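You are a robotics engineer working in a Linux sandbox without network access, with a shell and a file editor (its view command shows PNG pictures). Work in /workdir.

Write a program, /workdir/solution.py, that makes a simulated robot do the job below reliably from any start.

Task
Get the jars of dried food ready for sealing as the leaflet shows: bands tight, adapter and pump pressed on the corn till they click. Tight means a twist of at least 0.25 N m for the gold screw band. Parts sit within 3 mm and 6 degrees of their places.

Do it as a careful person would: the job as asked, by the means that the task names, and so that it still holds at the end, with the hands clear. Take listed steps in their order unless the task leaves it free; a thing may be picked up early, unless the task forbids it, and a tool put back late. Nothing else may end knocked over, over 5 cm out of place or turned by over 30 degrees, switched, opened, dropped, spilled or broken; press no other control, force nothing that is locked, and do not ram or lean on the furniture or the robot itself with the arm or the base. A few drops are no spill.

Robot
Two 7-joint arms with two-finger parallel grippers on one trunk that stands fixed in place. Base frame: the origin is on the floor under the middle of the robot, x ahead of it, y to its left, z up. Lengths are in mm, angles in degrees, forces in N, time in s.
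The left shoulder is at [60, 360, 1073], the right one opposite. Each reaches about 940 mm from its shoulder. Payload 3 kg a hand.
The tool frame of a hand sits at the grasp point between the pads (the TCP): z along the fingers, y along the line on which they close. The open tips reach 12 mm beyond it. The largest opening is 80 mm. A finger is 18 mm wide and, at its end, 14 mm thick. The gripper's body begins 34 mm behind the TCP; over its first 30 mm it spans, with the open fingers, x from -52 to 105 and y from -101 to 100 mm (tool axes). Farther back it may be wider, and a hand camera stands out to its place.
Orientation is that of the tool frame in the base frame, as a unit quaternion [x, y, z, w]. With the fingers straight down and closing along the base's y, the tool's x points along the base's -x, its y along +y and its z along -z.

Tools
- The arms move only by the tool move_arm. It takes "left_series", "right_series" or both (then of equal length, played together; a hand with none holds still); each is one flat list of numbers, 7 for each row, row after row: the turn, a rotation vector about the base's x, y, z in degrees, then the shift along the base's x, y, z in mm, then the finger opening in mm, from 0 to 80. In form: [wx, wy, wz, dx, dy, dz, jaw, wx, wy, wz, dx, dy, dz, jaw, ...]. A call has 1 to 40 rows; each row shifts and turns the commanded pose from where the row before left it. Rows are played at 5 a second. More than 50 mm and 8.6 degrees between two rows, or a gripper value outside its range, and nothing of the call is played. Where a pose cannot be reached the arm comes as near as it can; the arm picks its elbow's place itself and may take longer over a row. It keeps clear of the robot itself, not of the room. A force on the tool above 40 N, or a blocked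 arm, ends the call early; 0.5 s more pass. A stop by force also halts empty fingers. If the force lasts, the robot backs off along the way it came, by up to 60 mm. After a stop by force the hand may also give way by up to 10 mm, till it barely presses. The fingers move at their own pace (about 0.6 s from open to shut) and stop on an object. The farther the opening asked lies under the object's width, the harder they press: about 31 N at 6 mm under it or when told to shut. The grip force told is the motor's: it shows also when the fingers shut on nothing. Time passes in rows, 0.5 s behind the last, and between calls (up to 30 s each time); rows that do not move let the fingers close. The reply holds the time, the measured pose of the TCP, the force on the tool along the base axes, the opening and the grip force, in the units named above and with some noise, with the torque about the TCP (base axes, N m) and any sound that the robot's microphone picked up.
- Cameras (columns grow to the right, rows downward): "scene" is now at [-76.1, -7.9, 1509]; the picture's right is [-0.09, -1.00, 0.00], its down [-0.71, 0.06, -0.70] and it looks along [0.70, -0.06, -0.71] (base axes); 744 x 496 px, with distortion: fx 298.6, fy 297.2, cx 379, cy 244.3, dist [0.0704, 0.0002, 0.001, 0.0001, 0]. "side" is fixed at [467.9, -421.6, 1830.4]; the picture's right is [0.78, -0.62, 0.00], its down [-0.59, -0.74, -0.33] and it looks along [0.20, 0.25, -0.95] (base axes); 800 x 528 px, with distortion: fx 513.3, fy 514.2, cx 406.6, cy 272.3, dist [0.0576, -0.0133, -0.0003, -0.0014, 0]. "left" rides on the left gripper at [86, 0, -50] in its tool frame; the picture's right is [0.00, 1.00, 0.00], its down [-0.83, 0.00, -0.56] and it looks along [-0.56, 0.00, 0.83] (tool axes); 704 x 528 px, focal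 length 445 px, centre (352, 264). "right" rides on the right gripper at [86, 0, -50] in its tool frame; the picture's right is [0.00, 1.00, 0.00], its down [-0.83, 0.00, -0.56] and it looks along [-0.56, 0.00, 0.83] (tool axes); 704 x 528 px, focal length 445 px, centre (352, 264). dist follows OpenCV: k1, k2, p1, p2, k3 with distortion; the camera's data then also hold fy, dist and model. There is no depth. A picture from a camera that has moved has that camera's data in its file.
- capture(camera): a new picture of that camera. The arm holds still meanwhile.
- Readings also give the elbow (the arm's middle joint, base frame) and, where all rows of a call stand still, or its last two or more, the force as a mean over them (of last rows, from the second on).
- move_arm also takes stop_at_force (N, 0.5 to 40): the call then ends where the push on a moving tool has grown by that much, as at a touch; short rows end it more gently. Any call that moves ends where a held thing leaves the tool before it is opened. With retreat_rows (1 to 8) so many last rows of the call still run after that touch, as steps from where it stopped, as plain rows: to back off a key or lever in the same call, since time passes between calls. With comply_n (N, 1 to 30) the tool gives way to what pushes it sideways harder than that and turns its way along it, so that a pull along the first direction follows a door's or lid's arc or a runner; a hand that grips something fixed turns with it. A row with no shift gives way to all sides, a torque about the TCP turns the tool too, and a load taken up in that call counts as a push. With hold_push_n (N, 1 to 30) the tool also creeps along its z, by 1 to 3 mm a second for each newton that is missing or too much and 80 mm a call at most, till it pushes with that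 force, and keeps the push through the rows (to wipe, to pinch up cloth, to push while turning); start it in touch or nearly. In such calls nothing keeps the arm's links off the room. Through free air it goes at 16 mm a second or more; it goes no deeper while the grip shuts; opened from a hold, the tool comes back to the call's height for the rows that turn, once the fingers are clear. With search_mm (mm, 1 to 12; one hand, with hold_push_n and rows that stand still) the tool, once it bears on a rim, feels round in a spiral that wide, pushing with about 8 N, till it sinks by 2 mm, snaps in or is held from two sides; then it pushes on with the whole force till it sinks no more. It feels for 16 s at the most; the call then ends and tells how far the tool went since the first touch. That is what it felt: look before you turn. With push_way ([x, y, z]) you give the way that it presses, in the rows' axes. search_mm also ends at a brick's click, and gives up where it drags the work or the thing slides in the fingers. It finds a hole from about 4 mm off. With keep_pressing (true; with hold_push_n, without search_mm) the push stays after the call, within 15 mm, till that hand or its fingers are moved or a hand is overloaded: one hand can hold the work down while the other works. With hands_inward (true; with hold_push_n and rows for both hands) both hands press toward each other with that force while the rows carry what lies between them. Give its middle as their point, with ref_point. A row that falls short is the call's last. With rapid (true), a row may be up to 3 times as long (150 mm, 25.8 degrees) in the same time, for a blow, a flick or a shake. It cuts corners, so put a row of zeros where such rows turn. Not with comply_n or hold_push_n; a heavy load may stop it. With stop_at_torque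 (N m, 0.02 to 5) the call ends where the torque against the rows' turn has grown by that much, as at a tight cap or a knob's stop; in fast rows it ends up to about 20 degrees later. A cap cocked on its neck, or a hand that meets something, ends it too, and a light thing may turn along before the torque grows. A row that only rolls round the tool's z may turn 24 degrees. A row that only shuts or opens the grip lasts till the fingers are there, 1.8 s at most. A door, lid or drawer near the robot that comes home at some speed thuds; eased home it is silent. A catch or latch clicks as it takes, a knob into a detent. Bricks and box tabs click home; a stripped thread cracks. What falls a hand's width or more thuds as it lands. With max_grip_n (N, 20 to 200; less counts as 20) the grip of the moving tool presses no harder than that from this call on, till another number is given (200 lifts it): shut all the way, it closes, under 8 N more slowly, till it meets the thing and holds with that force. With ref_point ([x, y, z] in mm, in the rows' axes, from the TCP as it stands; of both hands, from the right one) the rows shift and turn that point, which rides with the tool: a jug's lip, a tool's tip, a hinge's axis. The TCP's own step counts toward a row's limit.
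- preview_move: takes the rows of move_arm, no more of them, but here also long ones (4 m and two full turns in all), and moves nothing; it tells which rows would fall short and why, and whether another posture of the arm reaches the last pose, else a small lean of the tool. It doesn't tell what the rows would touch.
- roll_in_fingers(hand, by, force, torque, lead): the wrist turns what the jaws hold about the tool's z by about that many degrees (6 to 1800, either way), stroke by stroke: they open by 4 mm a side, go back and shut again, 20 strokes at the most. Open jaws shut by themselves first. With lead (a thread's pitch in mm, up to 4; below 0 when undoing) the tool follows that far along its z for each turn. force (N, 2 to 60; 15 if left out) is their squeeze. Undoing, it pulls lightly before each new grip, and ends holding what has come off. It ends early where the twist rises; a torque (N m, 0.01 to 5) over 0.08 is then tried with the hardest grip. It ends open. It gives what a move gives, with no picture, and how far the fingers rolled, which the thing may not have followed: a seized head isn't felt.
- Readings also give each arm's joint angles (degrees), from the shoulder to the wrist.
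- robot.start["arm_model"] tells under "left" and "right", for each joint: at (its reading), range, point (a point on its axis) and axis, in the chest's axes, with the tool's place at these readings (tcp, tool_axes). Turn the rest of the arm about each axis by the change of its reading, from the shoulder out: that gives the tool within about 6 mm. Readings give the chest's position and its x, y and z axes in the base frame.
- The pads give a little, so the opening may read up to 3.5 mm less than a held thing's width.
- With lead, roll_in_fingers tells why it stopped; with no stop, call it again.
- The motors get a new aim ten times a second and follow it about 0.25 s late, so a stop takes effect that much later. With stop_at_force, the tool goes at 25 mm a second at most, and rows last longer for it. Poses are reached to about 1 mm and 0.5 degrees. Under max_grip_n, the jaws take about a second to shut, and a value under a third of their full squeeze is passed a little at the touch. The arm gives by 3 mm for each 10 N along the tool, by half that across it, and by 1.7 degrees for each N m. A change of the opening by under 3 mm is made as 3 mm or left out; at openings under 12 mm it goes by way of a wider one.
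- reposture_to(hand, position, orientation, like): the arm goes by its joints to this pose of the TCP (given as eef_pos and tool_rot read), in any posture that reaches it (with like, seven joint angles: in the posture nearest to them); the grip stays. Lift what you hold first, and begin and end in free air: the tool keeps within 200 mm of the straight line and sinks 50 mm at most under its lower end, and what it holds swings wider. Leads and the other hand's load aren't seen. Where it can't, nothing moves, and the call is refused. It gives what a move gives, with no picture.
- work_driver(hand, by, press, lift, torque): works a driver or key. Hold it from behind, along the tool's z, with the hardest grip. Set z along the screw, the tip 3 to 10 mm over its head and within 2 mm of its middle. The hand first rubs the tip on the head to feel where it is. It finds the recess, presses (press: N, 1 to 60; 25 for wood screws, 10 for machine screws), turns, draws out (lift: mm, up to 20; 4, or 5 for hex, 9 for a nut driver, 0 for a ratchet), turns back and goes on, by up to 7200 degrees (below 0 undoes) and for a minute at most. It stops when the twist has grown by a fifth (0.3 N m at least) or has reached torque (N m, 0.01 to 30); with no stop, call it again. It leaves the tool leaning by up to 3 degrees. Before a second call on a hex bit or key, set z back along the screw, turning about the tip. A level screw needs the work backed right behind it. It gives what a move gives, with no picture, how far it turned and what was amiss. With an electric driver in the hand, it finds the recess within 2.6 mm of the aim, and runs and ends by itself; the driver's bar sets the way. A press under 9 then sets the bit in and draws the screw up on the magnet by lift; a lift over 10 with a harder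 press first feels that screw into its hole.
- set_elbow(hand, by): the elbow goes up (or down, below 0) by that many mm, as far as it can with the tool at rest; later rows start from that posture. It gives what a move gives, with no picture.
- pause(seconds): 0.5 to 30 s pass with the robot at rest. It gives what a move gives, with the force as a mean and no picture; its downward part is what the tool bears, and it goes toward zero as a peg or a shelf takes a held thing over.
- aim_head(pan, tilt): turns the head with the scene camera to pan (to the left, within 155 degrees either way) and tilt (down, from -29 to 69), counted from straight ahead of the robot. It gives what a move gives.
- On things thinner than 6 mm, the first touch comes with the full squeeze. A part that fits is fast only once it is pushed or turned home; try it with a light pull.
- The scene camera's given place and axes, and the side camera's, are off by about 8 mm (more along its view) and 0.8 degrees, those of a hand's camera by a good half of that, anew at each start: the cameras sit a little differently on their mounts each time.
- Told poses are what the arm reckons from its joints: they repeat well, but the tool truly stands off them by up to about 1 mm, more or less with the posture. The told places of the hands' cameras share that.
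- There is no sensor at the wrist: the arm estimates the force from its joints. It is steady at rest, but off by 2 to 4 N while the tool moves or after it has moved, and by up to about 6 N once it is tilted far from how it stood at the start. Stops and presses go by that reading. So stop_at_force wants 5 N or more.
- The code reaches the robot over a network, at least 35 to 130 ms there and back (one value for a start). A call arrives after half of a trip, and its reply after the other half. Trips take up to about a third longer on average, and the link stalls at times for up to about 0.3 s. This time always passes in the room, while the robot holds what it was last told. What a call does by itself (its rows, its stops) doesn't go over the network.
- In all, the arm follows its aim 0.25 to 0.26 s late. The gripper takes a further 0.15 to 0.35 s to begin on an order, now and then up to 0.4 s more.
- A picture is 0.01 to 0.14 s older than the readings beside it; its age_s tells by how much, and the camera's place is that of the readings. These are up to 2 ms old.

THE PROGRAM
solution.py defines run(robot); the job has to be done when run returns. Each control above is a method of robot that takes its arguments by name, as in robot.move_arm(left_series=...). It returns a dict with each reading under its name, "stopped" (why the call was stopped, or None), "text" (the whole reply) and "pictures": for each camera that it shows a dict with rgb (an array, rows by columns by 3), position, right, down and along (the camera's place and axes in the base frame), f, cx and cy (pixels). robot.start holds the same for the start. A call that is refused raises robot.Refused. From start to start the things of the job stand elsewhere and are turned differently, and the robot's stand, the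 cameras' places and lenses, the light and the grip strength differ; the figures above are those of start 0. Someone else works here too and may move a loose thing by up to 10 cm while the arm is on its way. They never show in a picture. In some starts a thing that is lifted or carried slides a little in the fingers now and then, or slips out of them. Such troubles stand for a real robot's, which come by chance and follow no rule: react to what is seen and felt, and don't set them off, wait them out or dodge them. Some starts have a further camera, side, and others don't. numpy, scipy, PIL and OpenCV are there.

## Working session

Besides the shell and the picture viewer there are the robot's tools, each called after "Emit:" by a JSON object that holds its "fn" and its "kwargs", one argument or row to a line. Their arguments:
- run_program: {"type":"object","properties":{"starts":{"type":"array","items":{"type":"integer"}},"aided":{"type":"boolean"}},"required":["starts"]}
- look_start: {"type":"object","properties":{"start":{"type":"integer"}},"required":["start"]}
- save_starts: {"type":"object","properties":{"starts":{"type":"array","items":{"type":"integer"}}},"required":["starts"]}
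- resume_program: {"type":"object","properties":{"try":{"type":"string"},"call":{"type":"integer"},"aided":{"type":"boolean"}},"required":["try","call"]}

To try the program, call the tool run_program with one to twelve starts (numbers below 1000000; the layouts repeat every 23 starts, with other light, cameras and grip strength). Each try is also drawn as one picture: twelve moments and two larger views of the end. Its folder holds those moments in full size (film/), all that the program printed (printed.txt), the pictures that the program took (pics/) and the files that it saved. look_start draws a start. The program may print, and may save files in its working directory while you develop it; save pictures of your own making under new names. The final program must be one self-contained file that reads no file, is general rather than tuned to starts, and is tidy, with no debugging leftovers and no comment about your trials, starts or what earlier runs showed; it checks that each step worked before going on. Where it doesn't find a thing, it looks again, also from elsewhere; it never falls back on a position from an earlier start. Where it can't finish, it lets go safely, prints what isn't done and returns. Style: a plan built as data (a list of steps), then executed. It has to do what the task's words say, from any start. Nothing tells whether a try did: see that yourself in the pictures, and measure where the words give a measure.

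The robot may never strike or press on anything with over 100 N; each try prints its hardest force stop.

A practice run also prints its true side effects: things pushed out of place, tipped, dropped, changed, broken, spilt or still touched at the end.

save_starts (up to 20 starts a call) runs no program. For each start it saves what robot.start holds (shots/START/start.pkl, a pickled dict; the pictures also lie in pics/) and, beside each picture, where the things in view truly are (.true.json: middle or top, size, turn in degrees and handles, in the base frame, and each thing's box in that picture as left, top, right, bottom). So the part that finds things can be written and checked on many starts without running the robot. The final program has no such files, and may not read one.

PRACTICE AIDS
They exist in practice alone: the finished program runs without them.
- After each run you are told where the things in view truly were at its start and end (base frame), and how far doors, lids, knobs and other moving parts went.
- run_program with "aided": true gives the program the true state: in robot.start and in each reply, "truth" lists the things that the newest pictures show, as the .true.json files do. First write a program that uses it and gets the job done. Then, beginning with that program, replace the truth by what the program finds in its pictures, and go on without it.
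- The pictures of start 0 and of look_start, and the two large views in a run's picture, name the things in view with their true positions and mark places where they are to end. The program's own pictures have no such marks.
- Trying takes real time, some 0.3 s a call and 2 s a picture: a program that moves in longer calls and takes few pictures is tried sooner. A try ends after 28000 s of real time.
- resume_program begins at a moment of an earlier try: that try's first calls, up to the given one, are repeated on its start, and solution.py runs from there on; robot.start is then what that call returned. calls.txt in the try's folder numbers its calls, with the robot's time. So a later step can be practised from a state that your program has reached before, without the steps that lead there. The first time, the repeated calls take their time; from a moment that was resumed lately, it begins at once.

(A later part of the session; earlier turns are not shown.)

```bash
cd /workdir && cat dev/p4.py
```

```text
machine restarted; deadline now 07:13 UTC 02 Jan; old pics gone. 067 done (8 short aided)
067: fingertip press NOT better (rms 1.9 vs held 1.4; one 40N stop). hypothesis rejected; analysing direction
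068 = x12 slow stepping held adapter w/ trace.txt
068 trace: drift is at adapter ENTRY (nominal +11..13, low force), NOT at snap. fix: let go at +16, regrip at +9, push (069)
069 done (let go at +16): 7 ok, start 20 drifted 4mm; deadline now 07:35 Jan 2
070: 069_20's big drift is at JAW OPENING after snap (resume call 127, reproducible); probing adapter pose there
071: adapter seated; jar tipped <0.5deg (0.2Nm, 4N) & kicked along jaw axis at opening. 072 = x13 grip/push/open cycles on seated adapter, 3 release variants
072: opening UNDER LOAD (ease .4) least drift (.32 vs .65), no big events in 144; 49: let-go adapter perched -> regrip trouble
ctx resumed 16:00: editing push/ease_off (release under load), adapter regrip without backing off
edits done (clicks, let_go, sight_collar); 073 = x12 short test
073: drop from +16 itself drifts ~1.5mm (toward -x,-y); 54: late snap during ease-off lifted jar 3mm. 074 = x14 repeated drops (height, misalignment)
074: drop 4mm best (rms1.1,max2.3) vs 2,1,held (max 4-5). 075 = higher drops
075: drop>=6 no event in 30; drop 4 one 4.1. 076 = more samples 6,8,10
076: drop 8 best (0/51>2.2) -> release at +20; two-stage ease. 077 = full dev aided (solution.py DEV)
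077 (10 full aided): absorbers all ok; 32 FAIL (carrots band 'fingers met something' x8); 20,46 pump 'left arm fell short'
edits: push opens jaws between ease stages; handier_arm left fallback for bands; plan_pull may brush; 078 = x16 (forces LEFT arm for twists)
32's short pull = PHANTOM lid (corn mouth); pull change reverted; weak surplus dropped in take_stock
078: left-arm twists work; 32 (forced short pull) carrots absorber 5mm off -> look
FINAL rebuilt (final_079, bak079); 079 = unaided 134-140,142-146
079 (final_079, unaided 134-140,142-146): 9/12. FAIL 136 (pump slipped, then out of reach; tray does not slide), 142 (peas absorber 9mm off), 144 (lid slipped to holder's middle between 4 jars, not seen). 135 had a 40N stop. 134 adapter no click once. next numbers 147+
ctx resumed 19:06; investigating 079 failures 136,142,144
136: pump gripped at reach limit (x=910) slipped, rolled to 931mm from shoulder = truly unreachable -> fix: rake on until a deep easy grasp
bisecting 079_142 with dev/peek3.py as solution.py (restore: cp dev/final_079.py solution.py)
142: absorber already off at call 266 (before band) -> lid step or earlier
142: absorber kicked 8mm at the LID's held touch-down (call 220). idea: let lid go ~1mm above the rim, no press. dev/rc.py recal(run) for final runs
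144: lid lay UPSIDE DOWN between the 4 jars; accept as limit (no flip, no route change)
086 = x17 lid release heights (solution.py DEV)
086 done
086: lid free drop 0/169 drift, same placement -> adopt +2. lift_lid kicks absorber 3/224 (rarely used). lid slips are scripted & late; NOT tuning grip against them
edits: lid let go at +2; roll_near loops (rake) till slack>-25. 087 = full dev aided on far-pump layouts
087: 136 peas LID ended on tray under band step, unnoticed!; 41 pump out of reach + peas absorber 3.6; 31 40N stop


# ---------------------------------------------------------------------------------------------
# The job
# ---------------------------------------------------------------------------------------------

TWIST = 0.35            # N m: what counts as tight, with room for the error of the reading
MOST_TWIST = 0.75       # N m: where a turn ends, to spare the thread
BAND_BEYOND = 0.6       # how far past the lid's middle, as the camera sees it, a band is aimed
PRESS_FITS = ("adapter", "pump")


class Job:
    """The robot at the table: one method for each kind of step."""

    def __init__(self, robot):
        self.left, self.right = self.arms = Arm(robot, "left"), Arm(robot, "right")
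        self.scene = Scene()
        self.tray_homes = {}
        self.vantage = 0    # grows as a step keeps failing: close looks then come from elsewhere

    # -- getting about

    def park(self, arm):
        middle = self.scene.holder.middle[1] if self.scene.holder else -70
        home = arm.upright(np.array([530, middle + 440 * arm.side, TABLE + 300]))
        if np.linalg.norm(arm.pose.position - home.position) < 30:
            return
        if not arm.needs_unrolling():
            arm.travel(home, self.scene.ceiling())
        if arm.needs_unrolling():
            arm.unroll(home, self.scene.ceiling())

    def go(self, arm, goal):
        """Takes an arm to a pose, with the other one out of its way."""
        self.park(self.left if arm is self.right else self.right)
        if abs(arm.joints[2]) > 45 and not arm.load:
            self.park(arm)
        arm.travel(goal, self.scene.ceiling())

    def look_at(self, arm, target, distance):
        self.go(arm, arm.viewpoint(target, distance))
        return arm.look()

    # -- getting to know the table

    def find_holder(self):
        for x, y in ((720, -60), (650, -220), (650, 120), (850, -60)):
            holder, match = find_holder(self.look_at(self.right, np.array([x, y, TABLE]), 400))
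            if match > 0.45:
                self.scene.set_holder(holder)
                return
        raise Trouble("the holder is not to be seen")

    def calibrate(self, name):
        """Finds out how a hand's camera sits, by rolling the hand over a ring."""
        arm = getattr(self, name)
        rings = [ring_of(self.scene.holder, food).at(18.5) for food in FOODS]
        ring = min(rings, key=lambda top: apart(top, arm.shoulder))
        stations = [(ring, 110, roll) for roll in (-120, 0, 120)]
        stations += [(np.mean(rings, axis=0), 200, roll) for roll in (120, 0, -120)]
        views = []
        for station in stations:
            self.go(arm, arm.pointing(*station))
            views.append(arm.look())
        arm.cast = colour_cast([view.picture for view in views])
        mount, holder, count, error = calibrate(views, self.scene.holder)
        if count < 8 or error > 0.8:
            raise Trouble("the rings do not fit together")
        arm.mount = mount
        self.scene.set_holder(holder)

    def survey(self, arm, thorough):
        """Looks over an arm's half of the table for its tray and the loose parts."""
        scene = self.scene
        middle = scene.holder.middle[1]

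        def spot(x, y):
            return np.array([x, middle + arm.side * y, TABLE])

        ahead = bearing(spot(730, 290) - arm.shoulder)
        poses = [watching(spot(730, 290), 400, attitude(ahead + yaw * arm.side, -10))
                 for yaw in (95, 0, -95)]
        spots = [(610, 290)] + thorough * [(600, 100), (820, 100), (820, 360), (600, 400)]
        views = []
        for pose in poses + [arm.viewpoint(spot(x, y), 380) for x, y in spots]:
            self.go(arm, pose)
            views.append(arm.look())
        for view in views:
            view.hide(*(thing.skin() for thing in scene.placed()))

        def half(step, z):
            across = middle + 320 * arm.side + np.arange(-340, 340, step)
            return grid(np.arange(400, 1060, step), across, z)

        def on_this_side(thing):
            return (thing.middle[1] - middle) * arm.side > 0

        tray, match = find_tray(views, half(2, TABLE + TRAY_RIM))
        if match > 0.45:
            scene.trays = [other for other in scene.trays if not on_this_side(other)] + [tray]
        if not any(map(on_this_side, scene.trays)):
            raise Trouble(f"the {arm.name} tray is not to be seen")
        scene.loose = [thing for thing in scene.loose if not on_this_side(thing)]
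        floors = scene.floor(half(5, 0).reshape(-1, 3))
        for thing in filter(on_this_side, find_parts(views, (*HOLDS, "stand"), floors)):
            scene.note(thing)

    def locate_holder(self, arm):
        """Measures the holder's pose anew."""
        scene = self.scene
        middle = scene.holder.middle
        for x, y in ((0, 0), (-70, 60), (40, -60)):
            view = self.look_at(arm, middle + [x, y * arm.side, 0], 380)
            guess = find_holder(view)[0]
            seats = {food: sight(view, scene.seat(food).over(ring_of(guess, food).foot))
                     for food in FOODS}
            seats = {food: seat for food, seat in seats.items() if seat}
            if len(seats) > 2:
                scene.set_holder(holder_under(seats))
                return
        raise Trouble("the holder is not to be seen")

    def census(self):
        held = [arm.load for arm in self.arms if arm.load]
        return Counter(thing.kind for thing in self.scene.loose + self.scene.placed() + held)

    def take_stock(self):
        """Looks for the loose parts with the hands that are free; harder if some are missing.
        Where there seem to be too many of a kind, the indistinct ones do not count."""
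        for thorough in (False, True):
            for arm in self.arms:
                if not arm.load:
                    self.survey(arm, thorough)
            surplus = (self.census() - PARTS).keys() & PARTS
            self.scene.loose = [thing for thing in self.scene.loose
                                if thing.edges > 0.85 or thing.kind not in surplus]
            missing = PARTS - self.census()
            if not missing:
                return
        print("Not to be seen: " + ", ".join(missing.elements()))

    def recover(self):
        """After a trouble: lets go of what is not to be carried, and finds everything anew."""
< truncated lines 226-374 >
...ifted(-(2 + rise) * UP))
                self.scene.loose.append(plan.thing.over(plan.thing.foot, -rise))
                arm.release(HOLDS[plan.thing.kind].opening)
                return
        raise Trouble(f"there is no room to set the {arm.load.kind} down")

    def bring(self, kind, food):
        """Brings a part to just over its seat. Returns the arm and the tool's pose at the end."""
        hold = HOLDS[kind]
        plan = self.fetch(kind, food)
        arm = plan.arm
        aside = max((peeking(plan.pose, kind, by) for by in (60, -60)), key=arm.slack)
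        for peek in (peeking(plan.pose, kind), aside):
            self.go(arm, peek)
            view = arm.look()
            arm.find_load(view)
            if sight(view, self.scene.seat(food)):
                break
        self.find_seat(view, food)
        pose = pose_for(arm.load, self.scene.place(kind, food), plan.pose.rotation)
        arm.move(pose.shifted(hold.peek[1] * UP), pose.shifted((hold.entry + 6) * UP), stride=25)
        self.left.clicks = self.right.clicks = 0
        return arm, pose

    def clicked(self):
        """Whether there has been a click since the last part was brought."""
        return any(arm.clicks for arm in self.arms)

    def leave(self, arm, food, opening):
        self.scene.stacks[food].append(self.scene.place(arm.load.kind, food))
        arm.release(opening)

    # -- looking at a stack

    def handier_arm(self, food):
        """The right arm, unless it is too short to work upright on a stack, or the left one is
        there already and can do it."""
        top = self.scene.place("lid", food).at(HOVER + 25)
        left, right = (arm.slack(arm.upright(top)) for arm in self.arms)
        is_there = left > 10 and apart(self.left.pose.position, top) < 60
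        return self.left if is_there or right < min(left, 0) else self.right

    def look_down(self, arm, food):
        top = self.scene.seat(food).top
        if np.linalg.norm(arm.pose.to_tool(top) - HOVER * UP) > 35 or arm.jaw < 30:
            arm.jaw = OPEN
            self.go(arm, arm.pointing(top, HOVER + 10, 40 * self.vantage * (-1) ** self.vantage))
        return arm.look()

    def find_seat(self, view, food):
        """Measures where a stack stands. Returns its top part as the picture shows it."""
        seat = sight(view, self.scene.seat(food))
        if not seat:
            raise Trouble(f"the {self.scene.seat(food).kind} is not where it should be")
        self.scene.set_stack(food, seat.middle)
        return seat

    def find_on(self, kind, food):
        """A part on a stack, as a close look from one side or another shows it; else None."""
        arm, place = self.handier_arm(food), self.scene.place(kind, food)

        def shown_in(view):
            if kind in ("band", "adapter"):
                return sight_collar(view, place)
            return sight(view, place, 13) or sight(view, place, 26)

        part = shown_in(self.look_down(arm, food))
        if part:
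            return part
        roll = arm.wrist(arm.aim)[1]
        roll -= np.copysign(120, roll)
        self.go(arm, arm.pointing(self.scene.seat(food).top, HOVER + 10, roll))
        return shown_in(arm.look())

    def is_on(self, kind, food):
        """Whether an earlier attempt has left this part on the stack. Where there seem to be too
        many or too few of its kind, it may have fallen off or on, and a look decides."""
        stack, surplus = self.scene.stacks[food], self.census()[kind] - PARTS[kind]
        if any(arm.load for arm in self.arms):
            return False
        if stack[-1].kind == kind:
            if surplus > 0 and not self.find_on(kind, food):
                stack.pop()
        elif surplus < 0 and kind not in PRESS_FITS and self.find_on(kind, food):
            stack.append(self.scene.place(kind, food))
        return stack[-1].kind == kind

    # -- the leaflet's steps

    def stand_jar(self, food):
        arm = self.right
        if not self.is_on(food, food):
            arm, pose = self.bring(food, food)
            arm.probe(pose.shifted(-3 * UP), 3 + 0.75 * HOLDS[food].entry, 1.5)
            self.leave(arm, food, OPEN)
        self.find_seat(self.look_down(arm, food), food)

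    def lay_absorber(self, food):
        """The fingers do not fit into a jar beside an absorber. So they let go of it at the rim,
        and then draw it to the middle under their tips."""
        if not self.is_on("absorber", food):
            arm, pose = self.bring("absorber", food)
            tips = pose.to_base(corners(finger_boxes(arm.width)))[..., 2].min()
            arm.feel(7, pose.shifted((self.scene.seat(food).at(99)[2] - tips) * UP))
            self.leave(arm, food, arm.width + 4.5)
        arm = self.handier_arm(food)
        for tolerance in (0.9, 0.9, 1.1, 1.4, 1.8, 2.2):
            view = self.look_down(arm, food)
            jar = self.find_seat(view, food)
            absorber = sight(view, self.scene.place("absorber", food), 13)
            if not absorber:
                raise Trouble("the absorber is not to be seen in the jar")
            way = at_height(jar.foot - absorber.foot, 0)
            if np.linalg.norm(way) < tolerance:
                return
            touch = arm.upright(absorber.at(28) + 0.3 * way)
            arm.set_jaws(0)
            arm.move(touch.backed(20))
            arm.feel(5, touch.backed(-3))
            if arm.pose.position[2] < touch.position[2] + 5:
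                goal = arm.aim.shifted(way + 0.5 * unit(way))
                arm.push(4, [arm.aim] * 2 + arm.path(arm.aim, goal, 1.5))
            arm.move(arm.aim.backed(40))
        raise Trouble("the absorber does not stay in the middle")

    def lay_lid(self, food):
        """A lid is let go just over the jar, so as not to jolt it. One that clings to a pad is
        stripped off on the jar's rim, and one that lies off the middle is laid on anew."""
        for _ in range(4):
            if self.is_on("lid", food):
                self.lift_lid(food)
            arm, pose = self.bring("lid", food)
            arm.feel(6, pose.shifted(2 * UP))
            self.leave(arm, food, OPEN)
            place = self.scene.seat(food)
            lid = sight(arm.look(), place)
            if not lid:
                arm.set_jaws(HOLDS["lid"].width + 7)
                arm.feel(20, pose.shifted(-12 * UP))
                arm.release(OPEN)
                lid = self.find_on("lid", food)
            if lid and apart(lid.foot, place.foot) < 1.8:
                return
        raise Trouble("the lid does not stay in the middle")

    def lift_lid(self, food):
        """Takes a lid off its jar with the very ends of the fingers, clear of the neck."""
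        lid, arm = self.find_on("lid", food), self.handier_arm(food)
        if not lid:
            raise Trouble("the lid is not to be seen on the jar")
        line = np.cross(UP, lid.foot - self.scene.seat(food).foot)
        self.take(Grasp(0, arm, lid, arm.across(lid.middle + 9.5 * UP, line)))
        self.scene.stacks[food].pop()

    def set_band(self, food):
        """A band is let go as soon as it is over the lid, so that it drops on the thread without
        jolting the jar. One that tips in the fingers has caught on the lid with its high side:
        it is eased that way and levelled."""
        arm, pose = self.bring("band", food)
        arm.probe(pose.shifted(10 * UP - BAND_BEYOND * pose.rotation[:, 0]), 2, 0.8)
        for _ in range(4):
            arm.find_load(arm.look())
            band = arm.pose.carrying(arm.load)
            if band.tilt < 3.5:
                self.leave(arm, food, OPEN)
                return
            eased = arm.aim.shifted(UP - 1.2 * unit(at_height(band.axis, 0)))
            level = eased.turned(swing(band.axis, UP), band.middle).shifted(-UP)
            if np.linalg.norm(turn_between(pose.rotation, level.rotation)) > 18:
                break
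            arm.feel(8, eased, level.raised_to(pose.position[2] + 9))
        raise Trouble("the band catches on the lid")

    def run_band_down(self, food):
        """Gets a band on its thread, and turns it lightly till it is home. One that is cocked or
        rests on the lid is taken off again."""
        scene, turned = self.scene, False
        for _ in range(7):
            if not self.is_on("band", food):
                self.set_band(food)
            band, place = self.find_on("band", food), scene.place("band", food)
            if not band:
                raise Trouble("the band is not to be seen on the jar")
            arm, rise = self.handier_arm(food), band.middle[2] - place.middle[2]
            if band.tilt > min(COCKED) / 3 or rise > 2.5 * THREAD:
                self.take(plan_grasp(scene, [arm], [band], place))
                scene.stacks[food].pop()
            elif rise > THREAD / 2 or not turned:
                self.twist(arm, place.over(band.middle, rise), 270, 8)
                turned = True
            else:
                scene.set_stack(food, band.middle)
                return
        raise Trouble("the band does not take the thread")

    def screw_band(self, food):
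        """For the last of the way the jar is pressed down and braced against its ring, or it
        would turn along too soon."""
        self.run_band_down(food)
        arm, band = self.handier_arm(food), self.scene.seat(food)
        if not any(self.twist(arm, band, 30, 24, brace) > TWIST for brace in (6, 7, 8, 10, 12)):
            raise Trouble("the band does not get tight")
        top = arm.upright(band.at(29))
        arm.set_jaws(56)
        arm.move(top.backed(2 * THREAD))
        arm.feel(8, top.backed(-3))
        proud = arm.pose.position[2] - top.position[2]
        arm.move(top.backed(HOVER))
        if proud > THREAD / 2:
            self.twist(arm, band, -100, 24, 7)
            raise Trouble("the band jammed before it was home")

    def twist(self, arm, band, angle, force, brace=0):
        """Presses a band down and turns it clockwise. Returns the twist that it took in the end.
        The jaws shut along the way of a brace, for across it the band would slide out of them."""
        point = band.at(13)
        inward = unit(at_height(self.scene.holder.middle - band.foot, 0))
        halfway = arm.across(point, inward) if brace else arm.upright(point)
        start = halfway.turned(angle / 2 * UP, point)
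        arm.jaw = OPEN
        arm.move(start.backed(HOVER))
        arm.grip(start, HOLDS["band"].width)
        idle = arm.torque[2]
        strokes = [start] * 7 + [start.turned(-share * angle * UP, start.position)
                                 for share in np.linspace(0, 1, 6 + abs(angle) // 10)]
        twist = arm.push(force, strokes, brace * inward, stop_at_torque=MOST_TWIST)
        arm.give_way()
        arm.set_jaws(OPEN)
        idle = (idle + arm.torque[2]) / 2
        arm.move(arm.aim.backed(HOVER), stride=20)
        return twist - idle

    def set_adapter(self, food):
        """The adapter is let go just over the lid, so that it finds its seat by itself: held, it
        would jolt the jar and shift the absorber. Then it is gripped anew."""
        hold = HOLDS["adapter"]
        arm, pose = self.bring("adapter", food)
        arm.feel(6, pose.shifted(hold.entry * UP))
        self.scene.stacks[food].append(self.scene.place("adapter", food))
        arm.let_go(hold.opening)
        arm.grip(pose.shifted(8 * UP), hold.width)
        return arm

    def set_pump(self, food):
        arm, pose = self.bring("pump", food)
        arm.probe(pose.shifted(3 * UP), 3, 1.8)
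        self.scene.stacks[food].append(self.scene.place("pump", food))
        return arm

    def press_on(self, kind, food):
        """A part that has not clicked is let go all the same, for it would lift the jar. The next
        attempt grips it afresh where it sits."""
        if not self.is_on(kind, food):
            self.push_home(self.set_pump(food) if kind == "pump" else self.set_adapter(food), food)
        elif not self.clicked():
            place = self.scene.seat(food)
            part = self.find_on(kind, food) or place
            self.push_home(self.take(plan_grasp(self.scene, self.arms, [part], place)), food)
        else:
            self.find_seat(self.look_down(self.right, food), food)
        if not self.clicked():
            raise Trouble(f"the {kind} did not click")

    def push_home(self, arm, food):
        """Presses the top part of a stack harder and harder till it clicks, and lets go of it."""
        for force in (20, 25, 30, 30):
            if not self.clicked():
                arm.push(force)
        arm.release(HOLDS[self.scene.seat(food).kind].opening)
        self.find_seat(arm.look(), food)

    def stand_back(self):
        """Sets down what a hand still holds, and takes both hands clear."""
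        for arm in self.arms:
            if arm.load:
                self.set_aside(arm, free_spots(self.scene, arm.pose.carrying(arm.load)))
            self.park(arm)


@dataclass(frozen=True)
class Step:
    title: str
    action: object
    arguments: tuple = ()


ATTEMPTS = 8
PLAN = [
    Step("find the holder", Job.find_holder),
    Step("calibrate the right camera", Job.calibrate, ("right",)),
    Step("calibrate the left camera", Job.calibrate, ("left",)),
    Step("look over the trays", Job.take_stock),
    Step("bring the holder within reach", Job.draw_holder_near),
    *[Step(f"stand the {food} in the holder", Job.stand_jar, (food,)) for food in FOODS],
    *[Step(f"lay an absorber on the {food}", Job.lay_absorber, (food,)) for food in FOODS],
    *[Step(f"lay a lid on the {food}", Job.lay_lid, (food,)) for food in FOODS],
    *[Step(f"screw a band on the {food}", Job.screw_band, (food,))
      for food in FOODS if food != "corn"],
    Step("press the adapter on the corn", Job.press_on, ("adapter", "corn")),
    Step("press the pump into the adapter", Job.press_on, ("pump", "corn")),
]
TIDY_UP = [
    Step("push the trays back", Job.return_trays),
    Step("take the hands clear", Job.stand_back),
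]


def attempt(job, step, refused):
    """Carries out a step, several times if need be. Tells whether it worked."""
    for number in range(ATTEMPTS):
        job.vantage = number // 2
        try:
            if number:
                job.recover()
            step.action(job, *step.arguments)
            return True
        except (Trouble, refused) as trouble:
            print(f"{step.title}: {trouble}")
    return False


def run(robot):
    """Follows the plan up to the first step that cannot be done, and tidies up in any case."""
    job = Job(robot)
    undone = list(dropwhile(lambda step: attempt(job, step, robot.Refused), PLAN))
    undone += [step for step in TIDY_UP if not attempt(job, step, robot.Refused)]
    if undone:
        print("Not done: " + "; ".join(step.title for step in undone))
    else:
        print("The jars are ready for sealing.")
```

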